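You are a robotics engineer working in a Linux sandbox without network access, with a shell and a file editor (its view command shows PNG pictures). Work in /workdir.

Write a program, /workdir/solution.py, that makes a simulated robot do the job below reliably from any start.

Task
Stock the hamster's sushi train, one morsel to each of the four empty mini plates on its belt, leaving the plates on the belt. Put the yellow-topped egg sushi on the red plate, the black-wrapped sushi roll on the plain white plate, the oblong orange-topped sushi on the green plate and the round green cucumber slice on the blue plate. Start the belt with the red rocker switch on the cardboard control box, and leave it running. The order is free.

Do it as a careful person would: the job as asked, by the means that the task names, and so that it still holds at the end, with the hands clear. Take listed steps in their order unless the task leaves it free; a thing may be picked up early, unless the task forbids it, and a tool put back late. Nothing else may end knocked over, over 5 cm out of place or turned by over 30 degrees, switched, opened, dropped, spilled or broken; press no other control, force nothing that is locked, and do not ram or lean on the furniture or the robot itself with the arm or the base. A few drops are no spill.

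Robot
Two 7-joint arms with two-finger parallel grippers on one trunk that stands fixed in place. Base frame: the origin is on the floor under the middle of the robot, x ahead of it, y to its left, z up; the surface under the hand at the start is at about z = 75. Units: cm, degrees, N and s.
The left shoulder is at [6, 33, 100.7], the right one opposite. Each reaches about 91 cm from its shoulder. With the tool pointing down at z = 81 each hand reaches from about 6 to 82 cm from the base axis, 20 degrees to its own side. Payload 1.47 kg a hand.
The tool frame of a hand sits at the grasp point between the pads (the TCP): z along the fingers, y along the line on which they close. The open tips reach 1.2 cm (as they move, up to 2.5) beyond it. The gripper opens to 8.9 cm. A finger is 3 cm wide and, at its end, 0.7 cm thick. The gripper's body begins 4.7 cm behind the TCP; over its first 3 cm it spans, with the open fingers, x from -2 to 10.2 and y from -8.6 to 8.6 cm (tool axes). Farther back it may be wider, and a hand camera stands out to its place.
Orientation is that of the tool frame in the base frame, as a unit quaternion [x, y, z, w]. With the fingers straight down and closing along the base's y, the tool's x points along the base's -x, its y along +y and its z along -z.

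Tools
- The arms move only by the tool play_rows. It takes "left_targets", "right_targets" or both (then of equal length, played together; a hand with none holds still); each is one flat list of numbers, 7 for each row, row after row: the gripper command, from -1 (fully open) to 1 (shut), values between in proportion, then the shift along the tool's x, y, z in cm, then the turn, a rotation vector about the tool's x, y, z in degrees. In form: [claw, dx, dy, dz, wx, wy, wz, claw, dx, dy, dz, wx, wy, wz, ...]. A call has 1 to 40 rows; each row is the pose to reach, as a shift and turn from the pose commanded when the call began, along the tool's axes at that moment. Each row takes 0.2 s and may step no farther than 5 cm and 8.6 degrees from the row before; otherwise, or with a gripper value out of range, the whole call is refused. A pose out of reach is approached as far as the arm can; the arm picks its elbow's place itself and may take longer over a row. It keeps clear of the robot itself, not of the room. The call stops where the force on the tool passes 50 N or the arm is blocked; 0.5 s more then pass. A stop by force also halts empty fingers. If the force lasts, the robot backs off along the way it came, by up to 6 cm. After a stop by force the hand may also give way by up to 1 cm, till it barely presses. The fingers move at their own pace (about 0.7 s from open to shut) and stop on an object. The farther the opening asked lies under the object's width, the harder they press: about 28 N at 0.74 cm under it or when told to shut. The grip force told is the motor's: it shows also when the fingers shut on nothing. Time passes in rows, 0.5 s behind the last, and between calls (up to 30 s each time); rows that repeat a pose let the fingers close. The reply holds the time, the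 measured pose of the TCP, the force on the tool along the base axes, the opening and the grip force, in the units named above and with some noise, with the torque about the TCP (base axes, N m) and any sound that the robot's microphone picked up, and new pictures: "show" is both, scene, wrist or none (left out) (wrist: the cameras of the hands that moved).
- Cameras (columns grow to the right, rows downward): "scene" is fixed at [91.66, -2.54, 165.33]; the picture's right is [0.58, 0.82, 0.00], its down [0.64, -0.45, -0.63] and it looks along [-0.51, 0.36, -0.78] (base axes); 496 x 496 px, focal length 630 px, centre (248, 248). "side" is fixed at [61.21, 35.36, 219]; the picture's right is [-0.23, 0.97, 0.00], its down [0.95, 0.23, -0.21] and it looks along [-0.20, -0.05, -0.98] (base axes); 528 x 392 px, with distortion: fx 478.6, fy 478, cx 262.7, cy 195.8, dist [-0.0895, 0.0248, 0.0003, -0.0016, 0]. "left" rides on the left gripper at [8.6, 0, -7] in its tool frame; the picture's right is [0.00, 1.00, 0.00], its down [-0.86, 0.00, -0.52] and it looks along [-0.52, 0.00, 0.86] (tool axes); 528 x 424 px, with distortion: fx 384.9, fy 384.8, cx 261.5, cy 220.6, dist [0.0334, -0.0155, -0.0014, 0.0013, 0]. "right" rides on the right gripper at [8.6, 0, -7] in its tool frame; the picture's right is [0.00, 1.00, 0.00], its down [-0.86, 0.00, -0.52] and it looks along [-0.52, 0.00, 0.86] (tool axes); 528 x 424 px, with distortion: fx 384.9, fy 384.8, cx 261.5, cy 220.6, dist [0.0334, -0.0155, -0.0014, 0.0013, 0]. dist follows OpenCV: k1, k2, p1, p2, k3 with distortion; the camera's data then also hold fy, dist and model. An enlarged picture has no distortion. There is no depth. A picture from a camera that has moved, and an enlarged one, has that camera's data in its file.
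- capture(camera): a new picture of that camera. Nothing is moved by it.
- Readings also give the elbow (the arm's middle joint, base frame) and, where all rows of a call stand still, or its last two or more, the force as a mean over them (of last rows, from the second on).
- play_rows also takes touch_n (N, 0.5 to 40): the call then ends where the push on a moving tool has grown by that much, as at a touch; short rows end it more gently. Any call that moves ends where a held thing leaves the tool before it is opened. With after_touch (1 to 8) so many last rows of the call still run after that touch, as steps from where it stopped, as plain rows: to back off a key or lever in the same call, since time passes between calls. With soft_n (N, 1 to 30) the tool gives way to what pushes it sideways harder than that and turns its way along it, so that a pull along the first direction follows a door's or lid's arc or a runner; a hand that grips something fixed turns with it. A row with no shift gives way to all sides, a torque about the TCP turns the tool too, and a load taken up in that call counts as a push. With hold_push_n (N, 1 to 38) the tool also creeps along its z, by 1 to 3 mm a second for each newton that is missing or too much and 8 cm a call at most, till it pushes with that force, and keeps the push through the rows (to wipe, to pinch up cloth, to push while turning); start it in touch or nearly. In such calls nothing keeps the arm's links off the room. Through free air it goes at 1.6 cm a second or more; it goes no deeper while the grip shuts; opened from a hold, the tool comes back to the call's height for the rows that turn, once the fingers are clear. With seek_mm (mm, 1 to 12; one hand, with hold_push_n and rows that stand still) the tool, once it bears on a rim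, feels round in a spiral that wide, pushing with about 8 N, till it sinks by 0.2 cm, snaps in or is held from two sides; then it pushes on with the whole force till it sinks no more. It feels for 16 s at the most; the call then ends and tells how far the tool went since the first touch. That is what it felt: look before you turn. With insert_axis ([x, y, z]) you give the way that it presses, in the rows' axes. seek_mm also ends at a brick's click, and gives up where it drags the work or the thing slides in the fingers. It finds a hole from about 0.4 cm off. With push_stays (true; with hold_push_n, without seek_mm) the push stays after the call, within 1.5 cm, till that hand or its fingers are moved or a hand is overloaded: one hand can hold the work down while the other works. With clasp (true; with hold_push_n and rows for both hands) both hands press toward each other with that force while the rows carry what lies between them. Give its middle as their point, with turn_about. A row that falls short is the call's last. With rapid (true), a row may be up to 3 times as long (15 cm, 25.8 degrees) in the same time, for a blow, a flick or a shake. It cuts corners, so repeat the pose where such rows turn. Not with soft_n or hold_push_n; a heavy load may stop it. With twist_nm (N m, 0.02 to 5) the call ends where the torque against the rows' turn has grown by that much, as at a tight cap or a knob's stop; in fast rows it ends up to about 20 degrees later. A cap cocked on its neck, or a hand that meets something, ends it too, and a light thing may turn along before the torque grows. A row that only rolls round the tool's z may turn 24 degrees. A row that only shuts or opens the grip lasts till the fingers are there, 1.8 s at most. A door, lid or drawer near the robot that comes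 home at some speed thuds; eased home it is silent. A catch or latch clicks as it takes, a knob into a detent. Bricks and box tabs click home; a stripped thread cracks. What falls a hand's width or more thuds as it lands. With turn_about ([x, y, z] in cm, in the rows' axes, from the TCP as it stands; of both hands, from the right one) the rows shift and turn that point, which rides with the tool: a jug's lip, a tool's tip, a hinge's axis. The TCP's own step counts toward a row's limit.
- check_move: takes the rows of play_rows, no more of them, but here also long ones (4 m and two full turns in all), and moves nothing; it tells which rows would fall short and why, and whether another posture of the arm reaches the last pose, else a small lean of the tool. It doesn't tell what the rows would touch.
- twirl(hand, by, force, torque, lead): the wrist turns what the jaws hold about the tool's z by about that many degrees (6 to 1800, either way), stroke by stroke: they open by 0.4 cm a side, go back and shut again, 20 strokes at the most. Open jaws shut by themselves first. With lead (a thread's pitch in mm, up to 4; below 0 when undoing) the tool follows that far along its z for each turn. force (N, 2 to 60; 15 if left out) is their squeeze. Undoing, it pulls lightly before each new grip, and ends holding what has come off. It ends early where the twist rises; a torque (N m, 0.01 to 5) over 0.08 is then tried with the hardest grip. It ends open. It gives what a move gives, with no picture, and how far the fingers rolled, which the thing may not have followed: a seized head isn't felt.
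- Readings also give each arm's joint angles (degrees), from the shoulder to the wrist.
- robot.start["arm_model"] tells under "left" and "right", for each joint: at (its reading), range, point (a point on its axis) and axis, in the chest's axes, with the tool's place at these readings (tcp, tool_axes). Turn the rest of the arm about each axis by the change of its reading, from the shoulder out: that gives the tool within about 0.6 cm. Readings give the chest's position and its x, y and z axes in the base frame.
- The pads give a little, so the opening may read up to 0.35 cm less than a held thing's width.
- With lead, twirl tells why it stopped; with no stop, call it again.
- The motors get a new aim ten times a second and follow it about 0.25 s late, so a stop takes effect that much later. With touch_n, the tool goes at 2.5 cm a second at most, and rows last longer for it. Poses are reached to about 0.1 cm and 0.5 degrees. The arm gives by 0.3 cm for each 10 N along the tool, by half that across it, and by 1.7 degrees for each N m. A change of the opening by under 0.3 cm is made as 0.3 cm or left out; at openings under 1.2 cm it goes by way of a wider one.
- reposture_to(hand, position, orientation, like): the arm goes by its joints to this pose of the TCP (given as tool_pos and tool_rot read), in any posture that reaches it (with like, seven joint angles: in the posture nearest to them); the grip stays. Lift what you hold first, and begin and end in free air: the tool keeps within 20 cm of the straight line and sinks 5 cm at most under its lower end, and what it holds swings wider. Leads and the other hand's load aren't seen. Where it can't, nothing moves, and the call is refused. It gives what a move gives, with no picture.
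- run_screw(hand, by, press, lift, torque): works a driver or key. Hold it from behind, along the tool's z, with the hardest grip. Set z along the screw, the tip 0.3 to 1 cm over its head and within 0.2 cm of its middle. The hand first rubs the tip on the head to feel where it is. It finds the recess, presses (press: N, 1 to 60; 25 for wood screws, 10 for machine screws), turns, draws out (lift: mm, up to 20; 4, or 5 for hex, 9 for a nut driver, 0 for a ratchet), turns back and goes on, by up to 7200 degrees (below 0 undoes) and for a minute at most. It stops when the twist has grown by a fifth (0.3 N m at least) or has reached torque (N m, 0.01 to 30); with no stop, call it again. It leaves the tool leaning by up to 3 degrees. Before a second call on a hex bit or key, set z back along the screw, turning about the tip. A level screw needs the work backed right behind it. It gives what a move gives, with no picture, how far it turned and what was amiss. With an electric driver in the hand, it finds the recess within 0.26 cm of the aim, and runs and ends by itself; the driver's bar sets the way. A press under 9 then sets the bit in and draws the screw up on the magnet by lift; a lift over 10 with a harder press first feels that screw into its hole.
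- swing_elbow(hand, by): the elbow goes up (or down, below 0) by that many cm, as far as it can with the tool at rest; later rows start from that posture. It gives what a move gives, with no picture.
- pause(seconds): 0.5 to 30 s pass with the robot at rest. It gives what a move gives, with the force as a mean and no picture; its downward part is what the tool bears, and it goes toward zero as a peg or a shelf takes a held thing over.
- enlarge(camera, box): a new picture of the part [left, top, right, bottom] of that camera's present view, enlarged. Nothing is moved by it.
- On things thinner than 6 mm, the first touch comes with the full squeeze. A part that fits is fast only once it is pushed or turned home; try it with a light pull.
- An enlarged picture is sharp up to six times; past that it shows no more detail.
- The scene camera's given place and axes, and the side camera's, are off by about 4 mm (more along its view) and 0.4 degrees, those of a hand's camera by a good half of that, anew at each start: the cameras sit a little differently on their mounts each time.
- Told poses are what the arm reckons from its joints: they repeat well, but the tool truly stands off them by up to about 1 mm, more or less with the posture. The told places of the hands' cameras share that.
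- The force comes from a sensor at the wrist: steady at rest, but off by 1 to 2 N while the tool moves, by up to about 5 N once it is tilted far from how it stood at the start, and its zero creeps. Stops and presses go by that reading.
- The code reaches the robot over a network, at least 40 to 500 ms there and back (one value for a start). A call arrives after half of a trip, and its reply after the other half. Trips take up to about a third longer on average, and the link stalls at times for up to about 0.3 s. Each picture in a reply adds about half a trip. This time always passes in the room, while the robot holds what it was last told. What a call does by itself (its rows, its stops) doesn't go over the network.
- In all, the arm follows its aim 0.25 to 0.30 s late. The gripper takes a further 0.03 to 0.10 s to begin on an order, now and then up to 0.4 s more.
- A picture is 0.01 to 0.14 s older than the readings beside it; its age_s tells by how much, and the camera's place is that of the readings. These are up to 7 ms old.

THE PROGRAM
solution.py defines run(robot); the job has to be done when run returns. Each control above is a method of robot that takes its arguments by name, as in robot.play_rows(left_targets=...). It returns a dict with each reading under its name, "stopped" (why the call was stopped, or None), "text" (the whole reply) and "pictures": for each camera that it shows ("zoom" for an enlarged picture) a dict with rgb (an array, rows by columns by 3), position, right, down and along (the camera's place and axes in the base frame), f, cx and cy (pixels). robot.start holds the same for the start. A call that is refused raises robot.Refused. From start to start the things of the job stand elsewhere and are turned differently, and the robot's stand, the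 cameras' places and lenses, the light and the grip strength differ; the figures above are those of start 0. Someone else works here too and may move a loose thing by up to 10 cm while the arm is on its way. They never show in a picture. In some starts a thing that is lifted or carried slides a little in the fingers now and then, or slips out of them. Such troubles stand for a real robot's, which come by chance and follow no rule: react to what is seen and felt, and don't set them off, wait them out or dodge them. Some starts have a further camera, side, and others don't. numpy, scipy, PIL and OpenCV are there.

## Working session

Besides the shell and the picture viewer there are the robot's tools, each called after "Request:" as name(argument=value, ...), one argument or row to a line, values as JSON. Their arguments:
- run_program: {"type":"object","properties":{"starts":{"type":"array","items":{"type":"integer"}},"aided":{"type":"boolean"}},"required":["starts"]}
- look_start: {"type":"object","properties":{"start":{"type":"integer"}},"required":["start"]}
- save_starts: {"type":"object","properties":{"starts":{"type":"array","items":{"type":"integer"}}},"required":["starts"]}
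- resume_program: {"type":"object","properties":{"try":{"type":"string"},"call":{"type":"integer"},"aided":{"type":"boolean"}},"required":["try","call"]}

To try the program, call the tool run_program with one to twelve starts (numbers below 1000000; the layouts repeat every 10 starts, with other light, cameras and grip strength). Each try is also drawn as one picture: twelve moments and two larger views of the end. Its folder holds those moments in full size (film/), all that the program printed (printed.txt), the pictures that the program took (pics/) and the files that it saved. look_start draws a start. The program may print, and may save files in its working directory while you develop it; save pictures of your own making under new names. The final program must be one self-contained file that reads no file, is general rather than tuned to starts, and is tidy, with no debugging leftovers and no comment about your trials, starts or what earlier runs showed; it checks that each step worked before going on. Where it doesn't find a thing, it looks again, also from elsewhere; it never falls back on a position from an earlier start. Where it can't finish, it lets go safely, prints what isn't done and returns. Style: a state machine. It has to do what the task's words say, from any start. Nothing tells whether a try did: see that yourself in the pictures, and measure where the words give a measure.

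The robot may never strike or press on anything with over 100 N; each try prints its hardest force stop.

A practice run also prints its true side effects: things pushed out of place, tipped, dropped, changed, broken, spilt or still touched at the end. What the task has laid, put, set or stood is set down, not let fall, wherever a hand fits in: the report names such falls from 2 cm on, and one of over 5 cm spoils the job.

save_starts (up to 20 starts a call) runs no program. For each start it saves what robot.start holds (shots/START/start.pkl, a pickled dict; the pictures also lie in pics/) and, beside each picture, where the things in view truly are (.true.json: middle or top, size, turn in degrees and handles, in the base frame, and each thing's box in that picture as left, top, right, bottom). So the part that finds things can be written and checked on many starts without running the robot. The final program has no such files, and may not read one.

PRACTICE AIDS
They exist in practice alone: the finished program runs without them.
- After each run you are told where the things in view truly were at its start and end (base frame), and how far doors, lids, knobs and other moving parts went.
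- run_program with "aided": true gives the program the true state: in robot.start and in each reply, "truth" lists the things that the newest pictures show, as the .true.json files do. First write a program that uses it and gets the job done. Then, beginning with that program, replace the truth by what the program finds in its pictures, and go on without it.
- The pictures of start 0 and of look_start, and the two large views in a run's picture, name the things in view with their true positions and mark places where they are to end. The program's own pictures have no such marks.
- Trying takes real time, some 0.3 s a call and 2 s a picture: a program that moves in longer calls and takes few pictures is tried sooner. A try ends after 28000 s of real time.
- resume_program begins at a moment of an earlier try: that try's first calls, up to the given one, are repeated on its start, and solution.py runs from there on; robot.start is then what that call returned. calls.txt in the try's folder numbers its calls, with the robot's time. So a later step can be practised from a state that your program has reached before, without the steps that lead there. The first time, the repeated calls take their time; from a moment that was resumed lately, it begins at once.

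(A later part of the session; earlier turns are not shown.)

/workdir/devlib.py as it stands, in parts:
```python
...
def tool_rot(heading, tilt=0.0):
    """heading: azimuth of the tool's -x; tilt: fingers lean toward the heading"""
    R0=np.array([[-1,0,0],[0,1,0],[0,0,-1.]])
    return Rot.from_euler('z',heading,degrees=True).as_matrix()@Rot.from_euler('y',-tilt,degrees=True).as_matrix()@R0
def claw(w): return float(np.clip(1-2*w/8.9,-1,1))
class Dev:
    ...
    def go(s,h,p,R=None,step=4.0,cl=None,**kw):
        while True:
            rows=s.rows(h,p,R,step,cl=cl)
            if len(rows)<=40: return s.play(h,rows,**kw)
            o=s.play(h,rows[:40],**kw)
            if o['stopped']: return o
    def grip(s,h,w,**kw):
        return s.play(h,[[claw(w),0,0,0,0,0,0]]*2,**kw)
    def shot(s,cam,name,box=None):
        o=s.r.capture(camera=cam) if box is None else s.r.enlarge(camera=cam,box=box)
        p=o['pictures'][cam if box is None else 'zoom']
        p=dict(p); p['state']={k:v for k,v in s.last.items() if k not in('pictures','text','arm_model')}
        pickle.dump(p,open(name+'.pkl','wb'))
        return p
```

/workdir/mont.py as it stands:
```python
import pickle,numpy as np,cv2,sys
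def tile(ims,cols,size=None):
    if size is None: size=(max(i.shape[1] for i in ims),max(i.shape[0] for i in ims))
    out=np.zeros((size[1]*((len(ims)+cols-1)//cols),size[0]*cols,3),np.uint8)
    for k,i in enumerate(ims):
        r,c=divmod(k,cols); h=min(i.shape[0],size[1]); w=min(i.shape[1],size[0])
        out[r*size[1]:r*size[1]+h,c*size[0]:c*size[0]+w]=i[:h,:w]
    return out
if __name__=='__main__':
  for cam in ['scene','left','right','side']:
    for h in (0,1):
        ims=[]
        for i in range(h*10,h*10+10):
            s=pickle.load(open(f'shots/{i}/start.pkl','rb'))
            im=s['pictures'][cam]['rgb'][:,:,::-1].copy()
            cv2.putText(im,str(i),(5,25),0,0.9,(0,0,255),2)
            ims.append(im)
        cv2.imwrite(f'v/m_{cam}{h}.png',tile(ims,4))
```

Request:
run_program(
  starts=[0],
  aided=true,
)

```text
start 0: the program ran to its end; ended at 90 s after 74 calls; force stops 0; side effects: none; picture: runs/002_start0/film.png
truly, at the start (base frame, cm): egg mini sushi middle [39.6, 50.0, 75.5], turned -78.0 degrees; red mini plate middle [64.7, 42.1, 80.8], turned -82.0 degrees; mini sushi roll middle [32.6, 47.1, 75.5], turned 54.0 degrees; white mini plate middle [64.8, 48.5, 80.8], turned -90.0 degrees; carrot mini sushi middle [46.4, 59.9, 75.5], turned -41.0 degrees; green mini plate middle [65.0, 53.0, 80.8], turned -90.0 degrees; cucumber slice middle [26.6, 5.0, 75.2], turned 130.0 degrees; blue mini plate middle [70.4, 37.1, 80.8], turned -167.0 degrees; belt switch middle [56.2, 21.8, 79.8], turned to -11.0 degrees (shut -11.0, open 11.0); direction lever middle [55.5, 11.0, 81.4], turned to -24.0 degrees (shut -24.0, open 24.0); lantern switch middle [56.2, 7.0, 79.8], turned to -11.0 degrees (shut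 -11.0, open 11.0); lap reset button middle [61.4, 8.4, 81.4], slid to -0.0 (shut 0.0, open 0.2); speed dial middle [56.2, 16.3, 80.2], turned to 0.0 degrees (shut -120.0, open 120.0); water dish middle [55.0, -2.0, 76.5], turned -90.0 degrees; lid middle [68.0, -16.0, 96.0], turned -90.0 degrees; sponge middle [55.0, -13.0, 76.6]
truly, at the end (base frame, cm): egg mini sushi middle [39.6, 50.0, 75.5], turned -78.0 degrees; red mini plate middle [64.7, 42.1, 80.8], turned -82.0 degrees; mini sushi roll middle [32.6, 47.1, 75.5], turned 54.0 degrees; white mini plate middle [64.8, 48.5, 80.8], turned -90.0 degrees; carrot mini sushi middle [46.4, 59.9, 75.5], turned -41.0 degrees; green mini plate middle [65.0, 53.0, 80.8], turned -90.0 degrees; cucumber slice middle [26.6, 5.0, 75.2], turned 130.0 degrees; blue mini plate middle [70.4, 37.1, 80.8], turned -167.0 degrees; belt switch middle [56.2, 21.8, 79.8], turned to -11.0 degrees (shut -11.0, open 11.0); direction lever middle [55.5, 11.0, 81.4], turned to -24.0 degrees (shut -24.0, open 24.0); lantern switch middle [56.2, 7.0, 79.8], turned to -11.0 degrees (shut -11.0, open 11.0); speed dial middle [56.2, 16.3, 80.2], turned to 0.0 degrees (shut -120.0, open 120.0); lap reset button middle [61.4, 8.4, 81.4], slid to -0.0 (shut 0.0, open 0.2); water dish middle [55.0, -2.0, 76.5], turned -90.0 degrees; cardboard mini crate middle [60.4, 48.0, 76.3], turned -54.0 degrees; cardboard mini stool middle [58.6, 55.4, 77.0], turned -88.0 degrees
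truly, parts that move: belt switch turns from -11 (shut) to 11 (open) degrees: -11 at the start, -11 to -11 on the way, -11 at the end; direction lever turns from -24 (shut) to 24 (open) degrees: -24 at the start, -24 to -24 on the way, -24 at the end; lantern switch turns from -11 (shut) to 11 (open) degrees: -11 at the start, -11 to -11 on the way, -11 at the end; lap reset button slides from 0 (shut) to 2 (open) mm: -0 at the start, -0 to -0 on the way, -0 at the end; speed dial turns from -120 (shut) to 120 (open) degrees: 0 at the start, 0 to 0 on the way, 0 at the end
5 (left hand): the force on the tool changed by as much as was asked; the commanded pose now lies on the row's line, as far along as the tool got
    [35.04, 35.0, 77.43] [0.2, 0.2, 0.5]
STOP stopped in row 7 (left hand): the force on the tool changed by as much as was asked; the commanded pose now lies on the row's line, as far along as the tool got
touch 1.1 1.09 [34.97, 35.02, 77.53] [0.3, 0.3, 0.2] stopped in row 7 (left hand): the force on the tool changed by as much as was asked; the commanded pose now lies on the row's line, as far along as the tool got
    [34.97, 35.02, 77.53] [0.2, 0.2, 0.2]
STOP stopped in row 7 (left hand): the force on the tool changed by as much as was asked; the commanded pose now lies on the row's line, as far along as the tool got
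touch 1.9 1.89 [35.01, 35.0, 77.52] [0.0, 0.2, 0.2] stopped in row 7 (left hand): the force on the tool changed by as much as was asked; the commanded pose now lies on the row's line, as far along as the tool got
    [35.0, 35.0, 77.52] [0.1, 0.2, 0.3]
STOP stopped in row 7 (left hand): the force on the tool changed by as much as was asked; the commanded pose now lies on the row's line, as far along as the tool got
touch 3.0 3.01 [35.01, 35.04, 77.52] [0.2, 0.1, 0.8] stopped in row 7 (left hand): the force on the tool changed by as much as was asked; the commanded pose now lies on the row's line, as far along as the tool got
    [35.01, 35.04, 77.52] [0.1, 0.2, 0.3]
STOP stopped in row 8 (left hand): the force on the tool changed by as much as was asked; the commanded pose now lies on the row's line, as far along as the tool got
touch 5.0 4.99 [35.02, 34.96, 77.3] [-0.1, 0.3, 1.5] stopped in row 8 (left hand): the force on the tool changed by as much as was asked; the commanded pose now lies on the row's line, as far along as the tool got
    [35.01, 34.96, 77.3] [0.2, 0.1, 0.4]
0 [49.93, 50.0, 100.07] [-27.5, -17.7, 3.0, 139.7, 24.2, 32.6, 137.9]
1 [55.03, 50.05, 97.93] [-5.4, -8.8, -11.1, 138.7, 83.3, 11.1, 85.2]
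2 [51.98, 34.99, 100.0] [-53.1, -39.3, 59.7, 151.1, 50.9, 13.7, 166.4]
3 [58.04, 61.96, 102.08] [-49.8, 20.7, 6.3, 91.0, 45.0, 73.5, 75.4]
4 [65.18, 51.24, 107.32] [-17.3, 48.3, -0.1, 26.8, 0.5, 109.9, 158.6]
5 [59.95, 35.24, 106.05] [10.8, 12.9, -15.4, 86.0, 3.6, 81.8, 175.1]
6 [58.03, 19.91, 105.97] [71.9, 28.8, -76.6, 86.5, 28.0, 86.4, 175.3]
7 [44.98, 34.91, 94.96] [124.7, 19.5, -151.5, 145.1, 61.2, 67.5, 58.7]
8 [39.92, 21.97, 90.02] [154.0, 53.1, -98.6, 164.0, 140.3, 6.3, 106.3]
```

```bash
cd /workdir; ls runs/ runs/002_start0 runs/002_start0/pics | head -90; head -c 4500 runs/002_start0/printed.txt; echo; head -20 runs/002_start0/calls.txt | cut -c1-200
```

```text
runs/:
002_start0

runs/002_start0:
calls.txt
film
film.png
g0.pkl
g1.0.pkl
g1.4.pkl
g2.pkl
g3.pkl
g4.pkl
g6.pkl
g8.9.pkl
hand_a1.1.pkl
hand_a8.9.pkl
hand_b1.1.pkl
hand_b8.9.pkl
pics
printed.txt
sc0.pkl
sc1.pkl
solution.py
v0.pkl
v1.pkl
v2.pkl
v3.pkl
v4.pkl
v5.pkl
v6.pkl
v7.pkl
v8.pkl

runs/002_start0/pics:
000_left.json
000_left.png
000_right.json
000_right.png
000_scene.json
000_scene.png
000_side.json
000_side.png
003_left.json
003_left.png
005_left.json
005_left.png
008_left.json
008_left.png
010_left.json
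010_left.png
012_left.json
012_left.png
014_left.json
014_left.png
017_left.json
017_left.png
019_left.json
019_left.png
020_scene.json
020_scene.png
021_zoom.json
021_zoom.png
022_left.json
022_left.png
053_left.json
053_left.png
055_left.json
055_left.png
057_left.json
057_left.png
060_left.json
060_left.png
062_left.json
062_left.png
065_left.json
065_left.png
068_left.json
068_left.png
071_left.json
071_left.png
073_left.json
073_left.png
078_right.json
078_right.png
081_right.json
081_right.png
086_right.json
086_right.png
088_right.json
['Refused', 'start']
clock: 1.6
left_tool_pos: [40.01, 44.98, 92.0]
left_tool_rot: [0.0, 1.0, 0.0, -0.001]
left_wrist_force: [0.3, 0.0, -0.1]
left_wrist_torque: [-0.01, 0.04, 0.0]
left_opening: 8.9
left_grasp_force: 0.0
left_joint angles: [-32.4, -18.2, 12.4, 143.1, 4.7, 54.8, 156.8]
left_elbow: [3.0, 29.81, 130.1]
right_tool_pos: [46.12, 3.33, 103.78]
right_tool_rot: [0.0, 1.0, 0.001, 0.0]
right_wrist_force: [-0.1, 0.3, -0.1]
right_wrist_torque: [-0.05, -0.01, 0.0]
right_opening: 8.9
right_grasp_force: 0.0
right_joint angles: [36.1, 12.4, 6.9, 90.0, -1.5, 77.6, -136.9]
right_elbow: [14.81, -25.81, 128.2]
left joints allow a turn about the tool's z of: [360.0, -20.0]
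chest position: [0.01, -0.01, 100.7]
chest axes: [[1.0, 0.0, 0.0], [0.0, 1.0, 0.0], [0.0, 0.0, 1.0]]
dict_keys(['stopped', 'text', 'clock', 'left_tool_pos', 'left_tool_rot', 'left_wrist_force', 'left_wrist_torque', 'left_opening', 'left_grasp_force', 'left_joint angles', 'left_elbow', 'right_tool_pos', 'right_tool_rot', 'right_wrist_force', 'right_wrist_torque', 'right_opening', 'right_grasp_force', 'right_joint angles', 'right_elbow', "left joints allow a turn about the tool's z of", 'chest position', 'chest axes', 'truth', 'pictures'])
8.9 8.9 0.1 [39.99, 45.02, 92.01]
6 6.02 0.2 [39.99, 45.02, 92.01]
4 4.0 0.1 [39.99, 45.02, 92.01]
3 3.01 0.1 [39.99, 45.02, 92.01]
2 1.98 0.2 [39.99, 45.02, 92.01]
1.4 1.41 0.0 [39.99, 45.02, 92.01]
1.0 0.99 0.1 [39.99, 45.02, 92.01]
0 0.0 22.4 [39.99, 45.02, 92.01]
taken
STOP stopped in row 15 (left hand): the force on the tool changed by as much as was asked; the commanded pose now lies on the row's line, as far along as the tool got
touch 0 0.0 [35.05, 35.0, 77.43] [0.7, 0.3, 0.8] stopped in row 15 (left hand): the force on the tool changed by as much as was asked; the commanded pose now lies on the row's line, as far along as the tool got
    [35.04, 35.0, 77.43] [0.2, 0.2, 0.5]
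STOP stopped in row 7 (left hand): the force on the tool changed by as much as was asked; the commanded pose now lies on the row's line, as far along as the tool got
touch 1.1 1.09 [34.97, 35.02, 77.53] [0.3, 0.3, 0.2] stopped in row 7 (left hand): the force on the tool changed by as much as was asked; the commanded pose now lies on the row's line, as far along as the tool got
    [34.97, 35.02, 77.53] [0.2, 0.2, 0.2]
STOP stopped in row 7 (left hand): the force on the tool changed by as much as was asked; the commanded pose now lies on the row's line, as far along as the tool got
touch 1.9 1.89 [35.01, 35.0, 77.52] [0.0, 0.2, 0.2] stopped in row 7 (left hand): the force on the tool changed by as much as was asked; the commanded pose now lies on the row's line, as far along as the tool got
    [35.0, 35.0, 77.52] [0.1, 0.2, 0.3]
STOP stopped in row 7 (left hand): the force on the tool changed by as much as was asked; the commanded pose now lies on the row's line, as far along as the tool got
touch 3.0 3.01 [35.01, 35.04, 77.52] [0.2, 0.1, 0.8] stopped in row 7 (left hand): the force on the tool changed by as much as was asked; the commanded pose now lies on the row's line, as far along as the tool got
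    [35.01, 35.04, 77.52] [0.1, 0.2, 0.3]
STOP stopped in row 8 (left hand): the force on the tool changed by as much as was asked; the commanded pose now lies on the row's line, as far along as the tool got
touch 5.0 4.99 [35.02, 34.96, 77.3] [-0.1, 0.3, 1.5] stopped in row 8 (left hand): the force on the tool changed by as much as was asked; the commanded pose now lies on the row's line, as far along as the tool got
    [35.01, 34.96, 77.3] [0.2, 0.1, 0.4]
0 [49.93, 50.0, 100.07] [-27.5, -17.7, 3.0, 139.7, 24.2, 32.6, 137.9]
1 [55.03, 50.05, 97.93] [-5.4, -8.8, -11.1, 138.7, 83.3, 11.1, 85.2]
2 [51.98, 34.99, 100.0] [-53.1, -39.3, 59.7, 151.1, 50.9, 13.7, 166.4]
3 [58.04, 61.96, 102.08] [-49.8, 20.7, 6.3, 91.0, 45.0, 73.5, 75.4]
4 [65.18, 51.24, 107.32] [-17.3, 48.3, -0.1, 26.8, 0.5, 109.9, 158.6]
5 [59.95, 35.24, 106.05] [10.8, 12.9, -15.4, 86.0, 3.6, 81.8, 175.1]
6 [58.03, 19.91, 105.97] [71.9, 28.8, -76.6, 86.5, 28.0, 86.4, 175.3]
7 [44.98, 34.91, 94.96] [124.7, 19.5, -151.5, 145.1, 61.2, 67.5, 58.7]
8 [39.92, 21.97, 90.02] [154.0, 53.1, -98.6, 164.0, 140.3, 6.3, 106.3]

1 1.6 s play_rows
2 2.7 s play_rows
3 2.8 s capture
4 4.0 s play_rows
5 4.1 s capture
6 5.4 s play_rows
7 5.5 s capture
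8 6.8 s play_rows
9 6.9 s capture
10 8.2 s play_rows
11 8.3 s capture
12 9.6 s play_rows
13 9.7 s capture
14 11.0 s play_rows
15 11.1 s capture
16 12.3 s play_rows
17 12.4 s capture
18 12.6 s capture
19 12.7 s enlarge
20 12.9 s capture
```

```bash
cd /workdir; cat > show.py <<'E'
import sys,pickle,cv2,numpy as np
from mont import tile
# show.py out cols scale files...
out,cols,sc=sys.argv[1],int(sys.argv[2]),float(sys.argv[3])
ims=[]
for f in sys.argv[4:]:
    im=pickle.load(open(f,'rb'))['rgb'][:,:,::-1].copy() if f.endswith('pkl') else cv2.imread(f)
    if sc!=1: im=cv2.resize(im,None,fx=sc,fy=sc,interpolation=cv2.INTER_CUBIC if sc>1 else cv2.INTER_AREA)
    cv2.putText(im,f.split('/')[-1][:-4],(5,15),0,0.5,(255,0,255),1)
    ims.append(im)
cv2.imwrite(out,tile(ims,cols))
E
R=runs/002_start0; python3 show.py v/a.png 3 1 $R/v?.pkl; python3 show.py v/b.png 3 1 $R/hand*.pkl $R/g1.4.pkl $R/sc1.pkl
```

```text
(no output)
```

View /workdir/v/a.png

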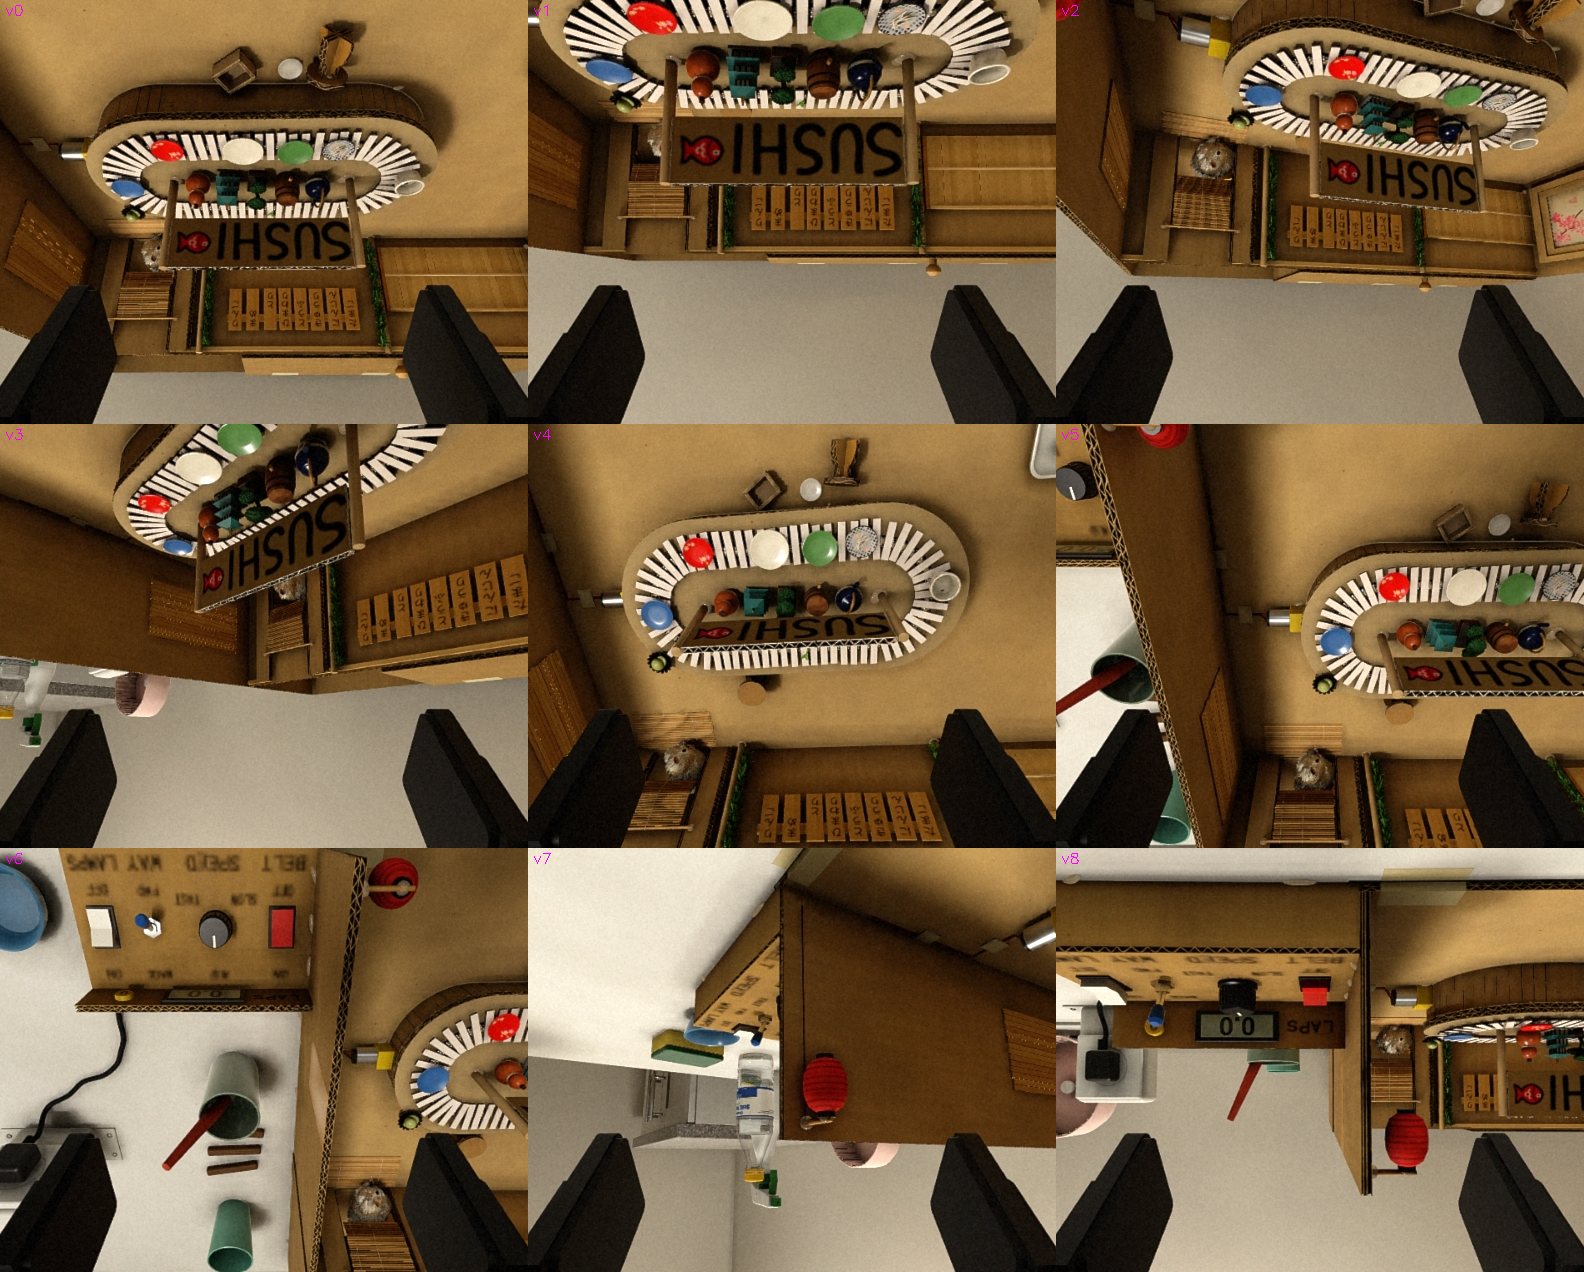

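View /workdir/v/b.png

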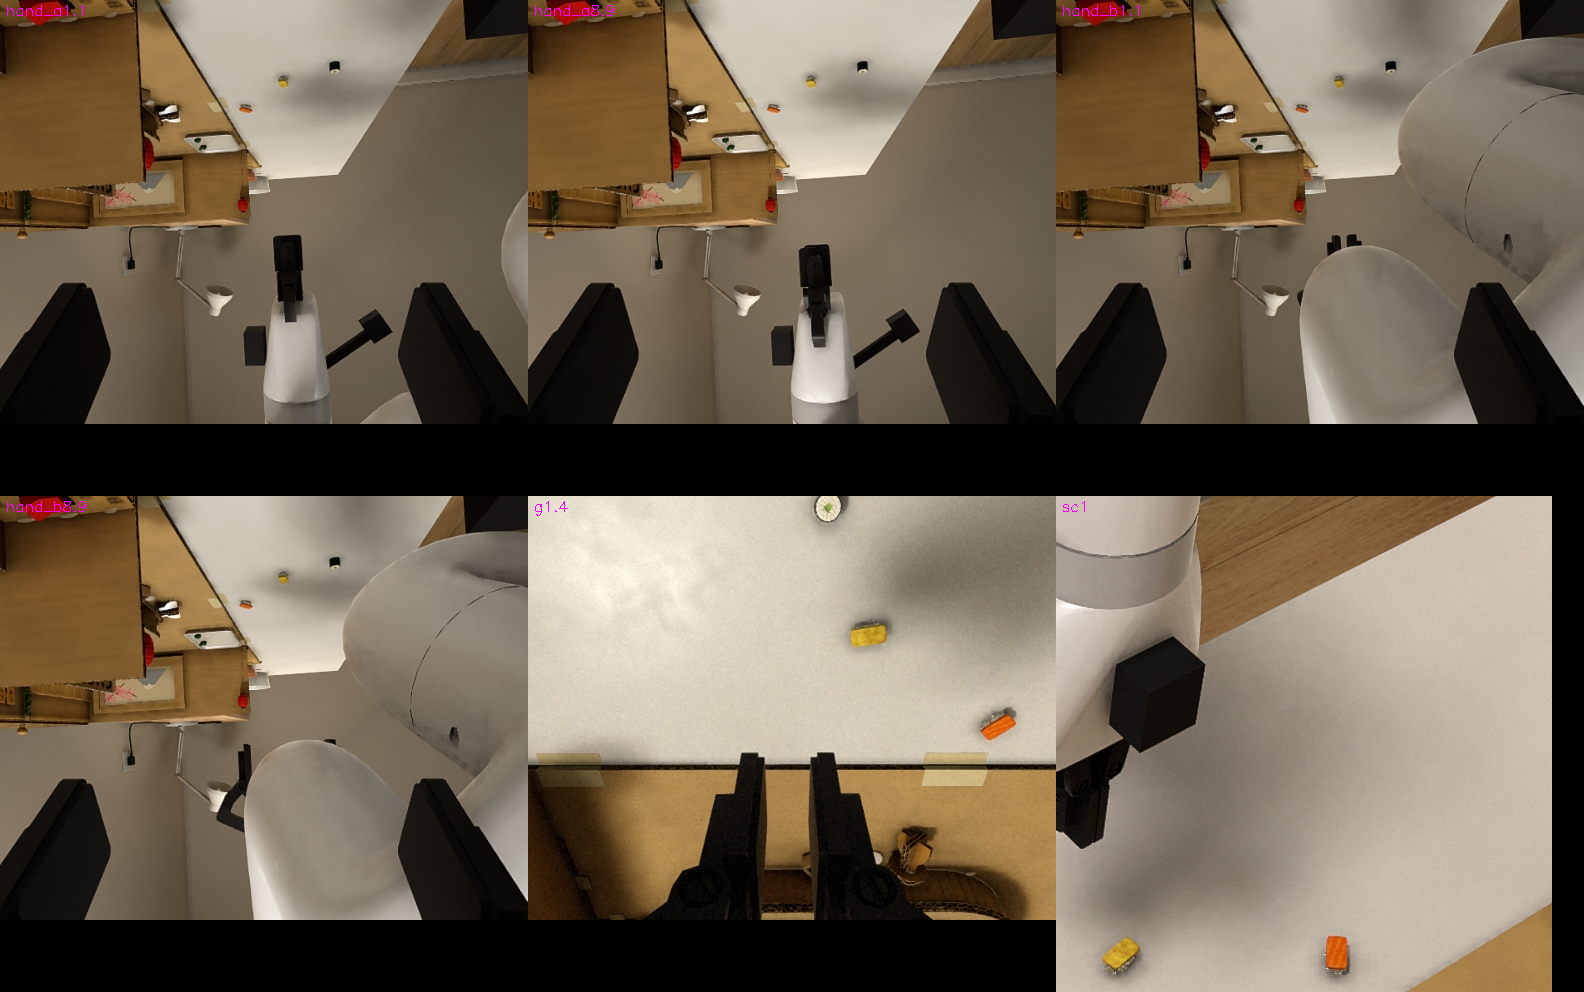

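```bash
cd /workdir; cat > geo.py <<'E'
import numpy as np,pickle,cv2
def ray(p,uv):
    K=np.array([[p['f'],0,p['cx']],[0,p.get('fy',p['f']),p['cy']],[0,0,1.]])
    uv=np.array(uv,float).reshape(-1,1,2)
    n=cv2.undistortPoints(uv,K,np.array(p.get('dist',np.zeros(5)),float)).reshape(-1,2)
    d=n[:,:1]*p['right']+n[:,1:]*p['down']+p['along']
    return d/np.linalg.norm(d,axis=1,keepdims=True)
def onz(p,uv,z):
    d=ray(p,uv); return p['position']+d*((z-p['position'][2])/d[:,2:])
def tri(obs):
    A=np.zeros((3,3));b=np.zeros(3)
    for p,uv in obs:
        d=ray(p,uv)[0];M=np.eye(3)-np.outer(d,d);A+=M;b+=M@p['position']
    x=np.linalg.solve(A,b)
    return x.round(2),[round(float(np.linalg.norm(np.cross(x-p['position'],ray(p,uv)[0]))),2) for p,uv in obs]
def proj(p,X):
    X=np.array(X,float).reshape(-1,3)-p['position']
    c=np.stack([X@p['right'],X@p['down'],X@p['along']],1)
    K=np.array([[p['f'],0,p['cx']],[0,p.get('fy',p['f']),p['cy']],[0,0,1.]])
    return cv2.projectPoints(c,np.zeros(3),np.zeros(3),K,np.array(p.get('dist',np.zeros(5)),float))[0].reshape(-1,2)
def L(f): return pickle.load(open(f,'rb'))
E
cat > t1.py <<'E'
from geo import *
np.set_printoptions(suppress=True,precision=2)
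V=[L(f'runs/002_start0/v{k}.pkl') for k in range(9)]
def T(name,*pts):
    obs=[]
    for x,y in pts:
        k=(y//424)*3+x//528; obs.append((V[int(k)],(x%528,y%424)))
    print(name,*tri(obs))
T('post1 top',(166,267),(666,184),(677,656),(1323,193),(200,610),(1400,697))
T('post2 top',(363,267),(914,184),(904,637),(1484,209),(358,546))
T('post1 base',(174,183),(671,63),(705,610),(1314,100),(1383,637))
T('post2 base',(350,180),(908,61),(881,599))
T('sign bottom1',(178,219),(675,117),(703,621),(1322,149))
T('wall top front',(366,853),(1367,1193),(781,1139))
T('lantern top',(404,888),(1408,1172),(830,1123))
T('lantern mid',(1407,1140),(826,1088),(393,884))
T('ctrl back top r',(311,1009),(1343,1049))
T('floor front corner',(1365,888),(784,884))
T('switch',(283,927),(1314,993))
T('dial',(215,932),(1238,1010))
T('blue',(127,188),(610,71),(657,614),(1336,641),(433,1081))
T('red',(167,150),(652,18),(698,552),(1394,586),(1346,67))
T('white',(242,151),(761,19),(769,549),(1466,587),(1418,85))
T('green',(295,152),(838,22),(819,548),(1517,588))
T('cheq',(339,150),(903,19),(862,541))
T('bowl',(409,187),(990,72),(945,585))
T('plant',(133,213),(626,101),(659,661),(1325,684),(410,1119))
T('vase',(198,200),(704,88),(725,606),(1408,637))
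T('pagoda',(227,200),(742,92),(756,605),(1438,638))
T('barrel',(287,198),(822,88),(818,603),(1503,638))
T('teapot',(321,203),(873,95),(851,606))
T('motor',(72,152),(610,600),(1280,617),(368,1056))
T('brush',(168,1165),(1232,1117))
T('back wall top corner',(310,693),(1134,274))
for z in (80.6,): 
    print('counter',onz(V[4],[(622-528,595-424),(969-528,580-424),(800-528,507-424),(800-528,673-424)],z))
    print('belt',onz(V[4],[(636-528,595-424),(956-528,580-424),(795-528,528-424),(795-528,563-424),(800-528,664-424)],z))
print('ctrl top',onz(V[8],[(1360-1056,953-848),(1060-1056,947-848)],79.2),onz(V[6],[(95,990-848),(311,990-848)],79.2),onz(V[6],[(78,1007-848)],83))
print('switch',onz(V[6],[(271,907-848),(295,907-848),(293,948-848),(270,948-848)],80))
print('wall top',onz(V[6],[(363,853-848),(311,1265-848)],91))
print('back wall foot',onz(V[4],[(750-528,747-424),(930-528,741-424)],75.4))
H=L('runs/002_start0/hand_a1.1.pkl'); st=H['state']; print(st['left_tool_pos'],st['left_tool_rot'])
for n,uv in dict(tipl=(274,236),tipr=(301,236),bodyl=(275,294),bodyr=(315,294),box1=(244,326),box2=(244,365),box3=(266,326),bodyl2=(263,390),bodyr2=(330,390),cam1=(375,310),cam2=(392,331),cam3=(357,321),stalk=(328,368),ringl=(265,410),ringr=(329,410)).items():
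    d=ray(H,uv)[0]
    for yy in (40,38):
      X=H['position']+d*(yy-H['position'][1])/d[1]; print(n,(X-np.array(st['left_tool_pos']))*[-1,1,-1],end='  ')
    print()
E
python3 t1.py
```

```text
post1 top [70.35 41.68 89.12] [0.05, 0.2, 0.35, 0.52, 0.14, 0.18]
post2 top [69.97 58.6  89.1 ] [0.17, 0.11, 0.05, 0.22, 0.04]
post1 base [70.32 41.49 80.27] [0.05, 0.09, 0.1, 0.13, 0.12]
post2 base [70.35 58.61 79.94] [0.08, 0.06, 0.14]
sign bottom1 [69.88 42.25 84.66] [0.15, 0.25, 0.3, 0.47]
wall top front [50.45 24.7  92.31] [0.08, 0.12, 0.09]
lantern top [52.06 27.18 91.5 ] [0.14, 0.1, 0.17]
lantern mid [51.99 27.13 89.61] [0.07, 0.07, 0.05]
ctrl back top r [61.92 24.09 83.07] [0.02, 0.02]
floor front corner [50.78 24.63 75.14] [0.01, 0.01]
switch [56.13 21.71 79.79] [0.03, 0.03]
dial [56.27 16.3  80.99] [0.01, 0.01]
blue [70.44 36.95 80.76] [0.05, 0.08, 0.07, 0.06, 0.11]
red [64.73 42.01 80.73] [0.02, 0.03, 0.03, 0.04, 0.04]
white [64.83 48.36 80.75] [0.02, 0.07, 0.03, 0.01, 0.07]
green [64.97 52.84 80.76] [0.02, 0.02, 0.07, 0.04]
cheq [64.64 56.53 80.82] [0.02, 0.04, 0.03]
bowl [68.72 63.59 81.81] [0.06, 0.06, 0.0]
plant [75.72 35.9  80.48] [0.05, 0.1, 0.07, 0.06, 0.11]
vase [69.31 43.94 82.5 ] [0.34, 0.19, 0.17, 0.6]
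pagoda [69.32 46.66 82.63] [0.24, 0.23, 0.29, 0.61]
barrel [69.4  52.32 82.42] [0.16, 0.08, 0.19, 0.37]
teapot [69.69 55.6  82.94] [0.06, 0.3, 0.25]
motor [69.63 31.15 77.31] [0.22, 0.33, 0.14, 0.1]
brush [73.16 12.21 89.55] [0.06, 0.06]
back wall top corner [107.65  25.1   92.37] [0.09, 0.09]
counter [[68.33 33.99 80.6 ]
 [68.8  66.04 80.6 ]
 [61.54 51.32 80.6 ]
 [77.76 50.36 80.6 ]]
belt [[68.4  35.33 80.6 ]
 [68.73 64.91 80.6 ]
 [63.21 50.79 80.6 ]
 [66.24 50.59 80.6 ]
 [76.69 50.42 80.6 ]]
ctrl top [[49.99 24.26 79.2 ]
 [49.42  8.31 79.2 ]] [[61.72  4.91 79.2 ]
 [61.7  24.48 79.2 ]] [[61.8   4.89 83.  ]]
switch [[54.59 20.73 80.  ]
 [54.59 22.62 80.  ]
 [57.76 22.61 80.  ]
 [57.75 20.69 80.  ]]
wall top [[50.45 24.93 91.  ]
 [84.91 24.69 91.  ]]
back wall foot [[91.99 42.76 75.4 ]
 [91.8  66.13 75.4 ]]
[40.01, 40.05, 100.04] [0.0, 1.0, -0.003, -0.001]
tipl [-1.66 -0.05  2.55]  tipl [-1.53 -2.05  2.56]  
tipr [ 1.46 -0.05  2.38]  tipr [ 1.45 -2.05  2.39]  
bodyl [-1.93 -0.05 -4.16]  bodyl [-1.78 -2.05 -3.85]  
bodyr [ 2.65 -0.05 -4.33]  bodyr [ 2.59 -2.05 -4.02]  
box1 [-5.74 -0.05 -7.7 ]  box1 [-5.43 -2.05 -7.23]  
box2 [ -5.98  -0.05 -12.15]  box2 [ -5.66  -2.05 -11.49]  
box3 [-3.18 -0.05 -7.78]  box3 [-2.98 -2.05 -7.31]  
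bodyl2 [ -3.93  -0.05 -15.01]  bodyl2 [ -3.7   -2.05 -14.22]  
bodyr2 [  3.65  -0.05 -15.12]  bodyr2 [  3.55  -2.05 -14.32]  
cam1 [ 9.21 -0.05 -6.37]  cam1 [ 8.85 -2.05 -5.96]  
cam2 [10.89 -0.05 -8.75]  cam2 [10.46 -2.05 -8.23]  
cam3 [ 7.15 -0.05 -7.53]  cam3 [ 6.89 -2.05 -7.07]  
stalk [  3.59  -0.05 -12.68]  stalk [  3.49  -2.05 -11.99]  
ringl [ -3.83  -0.05 -17.25]  ringl [ -3.6   -2.05 -16.36]  
ringr [  3.4   -0.05 -17.31]  ringr [  3.3   -2.05 -16.42]  
```

```bash
cd /workdir; cat devlib.py > solution.py; cat >> solution.py <<'E'
def run(robot):
    d=Dev(robot); h='left'
    T={t['name']:t for t in robot.start['truth']}
    print(robot.start['truth'][0])
    d.go('right',[40,0,100],tool_rot(0))
    d.go(h,[40,40,100],tool_rot(-90)); 
    d.go('right',[40,2,100],tool_rot(0,0))
    d.go('right',[30,-40,108],tool_rot(-20,0))
    for n,hd,w0 in (('egg mini sushi',-78,1.1),('carrot mini sushi',-41,1.1),('mini sushi roll',-30,1.4),('cucumber slice',-90,1.9)):
        c=np.array(T[n]['centre']); R=tool_rot(hd); k=n[:3]
        d.go(h,[c[0],c[1],88],R,cl=claw(4)); d.shot(h,k+'0')
        d.go(h,[c[0],c[1],81],R); d.shot(h,k+'1',[182,120,342,280])
        d.go(h,[c[0],c[1],77.65],R,step=1); 
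        for w in (w0+0.9,w0+0.3,w0-0.05,w0-0.4,0):
            o=d.grip(h,w); print(n,round(w,2),o['left_opening'],o['left_grasp_force'],o['left_wrist_force'])
        o=d.go(h,[c[0],c[1],82],R,step=1); print('lifted',o['left_opening'],o['left_grasp_force']); d.shot(h,k+'2',[182,170,342,330])
        d.go(h,[c[0],c[1],77.7],R,step=1); d.grip(h,4)
        d.go(h,[c[0],c[1],88],R)
    for r in ([[0,0,0,0,0,0,0]],[[0,0,0,-5,0,0,0],[0,100,0,0,0,0,0],[0,0,0,0,0,0,170]],[[0,0,0,0,0,0,-120],[0,0,0,0,0,0,-240]]):
        o=robot.check_move(left_targets=[x for y in r for x in y]); print({k:v for k,v in o.items()})
    d.go(h,[40,40,100],tool_rot(-90),cl=claw(1.2))
    d.go('right',[40,-10,105],tool_rot(0,0))
    d.go('right',[40,8,105],tool_rot(-90,-0))
    d.go('right',[40,5,100],tool_rot(-90,-90)); d.shot('right','hand0')
    d.grip(h,4); d.shot('right','hand1')
    d.grip(h,8.9); d.shot('right','hand2')
E
```

```text
(no output)
```

Request:
run_program(
  starts=[0],
  aided=true,
)

```text
start 0: the program ran to its end; ended at 97 s after 76 calls; force stops 0; side effects: nigiri carrot broken; roll broken; cucumber broken; picture: runs/003_start0/film.png
truly, at the start (base frame, cm): egg mini sushi middle [39.6, 50.0, 75.5], turned -78.0 degrees; red mini plate middle [64.7, 42.1, 80.8], turned -82.0 degrees; mini sushi roll middle [32.6, 47.1, 75.5], turned 54.0 degrees; white mini plate middle [64.8, 48.5, 80.8], turned -90.0 degrees; carrot mini sushi middle [46.4, 59.9, 75.5], turned -41.0 degrees; green mini plate middle [65.0, 53.0, 80.8], turned -90.0 degrees; cucumber slice middle [26.6, 5.0, 75.2], turned 130.0 degrees; blue mini plate middle [70.4, 37.1, 80.8], turned -167.0 degrees; belt switch middle [56.2, 21.8, 79.8], turned to -11.0 degrees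 (shut -11.0, open 11.0); direction lever middle [55.5, 11.0, 81.4], turned to -24.0 degrees (shut -24.0, open 24.0); lantern switch middle [56.2, 7.0, 79.8], turned to -11.0 degrees (shut -11.0, open 11.0); lap reset button middle [61.4, 8.4, 81.4], slid to -0.0 (shut 0.0, open 0.2); speed dial middle [56.2, 16.3, 80.2], turned to 0.0 degrees (shut -120.0, open 120.0); water dish middle [55.0, -2.0, 76.5], turned -90.0 degrees; lid middle [68.0, -16.0, 96.0], turned -90.0 degrees; sponge middle [55.0, -13.0, 76.6]
truly, at the end (base frame, cm): egg mini sushi middle [34.2, 52.2, 75.5], turned -69.0 degrees; red mini plate middle [64.7, 42.1, 80.8], turned -82.0 degrees; mini sushi roll middle [32.7, 47.1, 75.5], turned 56.0 degrees; white mini plate middle [64.8, 48.5, 80.8], turned -90.0 degrees; carrot mini sushi middle [46.5, 59.8, 75.5], turned -41.0 degrees; green mini plate middle [65.0, 53.0, 80.8], turned -90.0 degrees; cucumber slice middle [26.7, 5.0, 75.2], turned 130.0 degrees; blue mini plate middle [70.4, 37.1, 80.8], turned -167.0 degrees; belt switch middle [56.2, 21.8, 79.8], turned to -11.0 degrees (shut -11.0, open 11.0); direction lever middle [55.5, 11.0, 81.4], turned to -24.0 degrees (shut -24.0, open 24.0); lantern switch middle [56.2, 7.0, 79.8], turned to -11.0 degrees (shut -11.0, open 11.0); speed dial middle [56.2, 16.3, 80.2], turned to 0.0 degrees (shut -120.0, open 120.0); water dish middle [55.0, -2.0, 76.5], turned -90.0 degrees; cardboard mini crate middle [60.4, 48.0, 76.3], turned -54.0 degrees; sponge middle [55.0, -13.0, 76.6]; cardboard mini stool middle [58.6, 55.4, 77.0], turned -88.0 degrees
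truly, parts that move: belt switch turns from -11 (shut) to 11 (open) degrees: -11 at the start, -11 to -11 on the way, -11 at the end; direction lever turns from -24 (shut) to 24 (open) degrees: -24 at the start, -24 to -24 on the way, -24 at the end; lantern switch turns from -11 (shut) to 11 (open) degrees: -11 at the start, -11 to -11 on the way, -11 at the end; lap reset button slides from 0 (shut) to 2 (open) mm: -0 at the start, -0 to -0 on the way, -0 at the end; speed dial turns from -120 (shut) to 120 (open) degrees: 0 at the start, 0 to 0 on the way, 0 at the end
nd would fall short': "row 1, 2 (row 1: the arm would meet the robot's body; short by 0.0 cm and 40.0 degrees; another posture of the arm reaches the last pose)", 'truth': [{'name': 'egg mini sushi', 'centre': [34.2, 52.2, 75.5], 'size': [2.1, 1.1, 1.1], 'yaw': -69.0, 'tilt': 0, 'foot_top_z': [75.0, 76.1]}, {'name': 'red mini plate', 'centre': [64.7, 42.1, 80.8], 'size': [2.7, 2.6, 0.4], 'yaw': -82.0, 'tilt': 0, 'foot_top_z': [80.6, 81.0]}, {'name': 'mini sushi roll', 'centre': [32.7, 47.1, 75.5], 'size': [1.4, 1.4, 1.1], 'yaw': 56.0, 'tilt': 0, 'foot_top_z': [75.0, 76.1]}, {'name': 'white mini plate', 'centre': [64.8, 48.5, 80.8], 'size': [3.5, 3.3, 0.4], 'yaw': -90.0, 'tilt': 0, 'foot_top_z': [80.6, 81.0]}, {'name': 'carrot mini sushi', 'centre': [46.5, 59.8, 75.5], 'size': [2.1, 1.1, 1.1], 'yaw': -41.0, 'tilt': 0, 'foot_top_z': [75.0, 76.1]}, {'name': 'green mini plate', 'centre': [65.0, 53.0, 80.8], 'size': [3.1, 2.9, 0.4], 'yaw': -90.0, 'tilt': 0, 'foot_top_z': [80.6, 81.0]}, {'name': 'cucumber slice', 'centre': [26.7, 5.0, 75.2], 'size': [1.9, 1.9, 0.5], 'yaw': 130.0, 'tilt': 0, 'foot_top_z': [75.0, 75.5]}, {'name': 'blue mini plate', 'centre': [70.4, 37.1, 80.8], 'size': [3.1, 2.9, 0.4], 'yaw':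 -167.0, 'tilt': 0, 'foot_top_z': [80.6, 81.0]}, {'name': 'belt switch', 'centre': [56.2, 21.8, 79.8], 'moves': 'turns', 'axis': [0.0, 1.0, 0.0], 'pivot': [56.2, 21.8, 79.6], 'now': -11.0, 'shut_open': [-11.0, 11.0]}, {'name': 'direction lever', 'centre': [55.5, 11.0, 81.4], 'handles': [[55.3, 11.0, 81.8]], 'moves': 'turns', 'axis': [0.0, 1.0, 0.0], 'pivot': [56.2, 11.0, 79.7], 'now': -24.0, 'shut_open': [-24.0, 24.0]}, {'name': 'lantern switch', 'centre': [56.2, 7.0, 79.8], 'moves': 'turns', 'axis': [0.0, 1.0, 0.0], 'pivot': [56.2, 7.0, 79.6], 'now': -11.0, 'shut_open': [-11.0, 11.0]}, {'name': 'water dish', 'centre': [55.0, -2.0, 76.5], 'size': [7.2, 7.0, 2.9], 'yaw': -90.0, 'tilt': 0, 'foot_top_z': [75.0, 77.9]}, {'name': 'speed dial', 'centre': [56.2, 16.3, 80.2], 'handles': [[56.2, 16.3, 80.5]], 'moves': 'turns', 'axis': [0.0, 0.0, -1.0], 'pivot': [56.2, 16.3, 79.2], 'now': 0.0, 'shut_open': [-120.0, 120.0]}, {'name': 'sponge', 'centre': [55.0, -13.0, 76.6], 'corners': [[59.9, -10.8, 75.3], [51.1, -9.3, 75.3], [50.1, -15.2, 76.7], [58.9, -16.7, 77.9]], 'top_z': 78.2}, {'name': 'lap reset button', 'centre': [61.4, 8.4, 81.4], 'handles': [[61.1, 8.4, 81.4]], 'moves': 'slides', 'axis': [1.0, 0.0, 0.0], 'now': -0.0, 'shut_open': [0.0, 0.2]}], 'pictures': {}}
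```

```bash
cd /workdir; R=runs/003_start0; cut -c1-600 $R/printed.txt; python3 show.py v/a.png 4 0.9 $R/{egg,car,min,cuc}0.pkl $R/{egg,car,min,cuc}1.pkl $R/{egg,car,min,cuc}2.pkl $R/hand?.pkl
```

```text
{'name': 'egg mini sushi', 'centre': [39.6, 50.0, 75.5], 'size': [2.1, 1.1, 1.1], 'yaw': -78.0, 'tilt': 0, 'foot_top_z': [75.0, 76.1]}
egg mini sushi 2.0 2.05 0.0 [0.1, 0.4, 0.1]
egg mini sushi 1.4 1.44 0.0 [0.1, 0.3, 0.1]
egg mini sushi 1.05 1.02 0.0 [0.2, 0.2, 0.1]
egg mini sushi 0.7 0.67 0.0 [0.1, 0.2, 0.0]
egg mini sushi 0 0.0 22.8 [0.0, 0.4, 0.0]
lifted 0.0 22.8
carrot mini sushi 2.0 1.98 0.2 [0.4, 0.0, 0.1]
carrot mini sushi 1.4 1.41 0.0 [0.4, 0.0, 0.0]
carrot mini sushi 1.05 1.02 0.9 [0.4, 0.1, -0.1]
carrot mini sushi 0.7 0.9 6.3 [0.5, 0.1, 0.2]
carrot mini sushi 0 0.38 25.5 [0.5, 0.1, 0.0]
lifted 0.38 26.1
mini sushi roll 2.3 2.27 0.0 [0.1, 0.3, 0.1]
mini sushi roll 1.7 1.66 0.2 [0.2, 0.2, 0.1]
mini sushi roll 1.35 1.41 0.0 [0.3, 0.2, 0.2]
mini sushi roll 1.0 1.15 6.2 [0.2, 0.3, 0.0]
mini sushi roll 0 0.64 17.5 [0.0, 0.2, 0.0]
lifted 0.61 17.3
cucumber slice 2.8 2.82 0.1 [0.4, 0.1, 0.4]
cucumber slice 2.2 2.21 0.1 [0.2, 0.3, 0.5]
cucumber slice 1.85 1.82 2.0 [-0.1, 0.1, 0.3]
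cucumber slice 1.5 1.79 7.8 [-0.1, 0.0, 0.4]
cucumber slice 0 1.25 21.6 [0.0, 0.1, 0.4]
lifted 1.25 21.7
{'stopped': None, 'text': 'every row is in reach', 'every row is in reach': '', 'truth': [{'name': 'egg mini sushi', 'centre': [34.2, 52.2, 75.5], 'size': [2.1, 1.1, 1.1], 'yaw': -69.0, 'tilt': 0, 'foot_top_z': [75.0, 76.1]}, {'name': 'red mini plate', 'centre': [64.7, 42.1, 80.8], 'size': [2.7, 2.6, 0.4], 'yaw': -82.0, 'tilt': 0, 'foot_top_z': [80.6, 81.0]}, {'name': 'mini sushi roll', 'centre': [32.7, 47.1, 75.5], 'size': [1.4, 1.4, 1.1], 'yaw': 56.0, 'tilt': 0, 'foot_top_z': [75.0, 76.1]}, {'name': 'white mini plate', 'centre': [64.8, 48.5, 80.8], 'size': [3.5, 3.3, 0.4], 'yaw': -90.0, 'til
{'stopped': None, 'text': 'left hand would fall short: row 2 (row 2: the arm is stretched; short by 3.8 cm and 0.0 degrees; another posture of the arm reaches the last pose)', 'left hand would fall short': 'row 2 (row 2: the arm is stretched; short by 3.8 cm and 0.0 degrees; another posture of the arm reaches the last pose)', 'truth': [{'name': 'egg mini sushi', 'centre': [34.2, 52.2, 75.5], 'size': [2.1, 1.1, 1.1], 'yaw': -69.0, 'tilt': 0, 'foot_top_z': [75.0, 76.1]}, {'name': 'red mini plate', 'centre': [64.7, 42.1, 80.8], 'size': [2.7, 2.6, 0.4], 'yaw': -82.0, 'tilt': 0, 'foot_top_z': [80.6
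{'stopped': None, 'text': "left hand would fall short: row 1, 2 (row 1: the arm would meet the robot's body; short by 0.0 cm and 40.0 degrees; another posture of the arm reaches the last pose)", 'left hand would fall short': "row 1, 2 (row 1: the arm would meet the robot's body; short by 0.0 cm and 40.0 degrees; another posture of the arm reaches the last pose)", 'truth': [{'name': 'egg mini sushi', 'centre': [34.2, 52.2, 75.5], 'size': [2.1, 1.1, 1.1], 'yaw': -69.0, 'tilt': 0, 'foot_top_z': [75.0, 76.1]}, {'name': 'red mini plate', 'centre': [64.7, 42.1, 80.8], 'size': [2.7, 2.6, 0.4], 'yaw':
```

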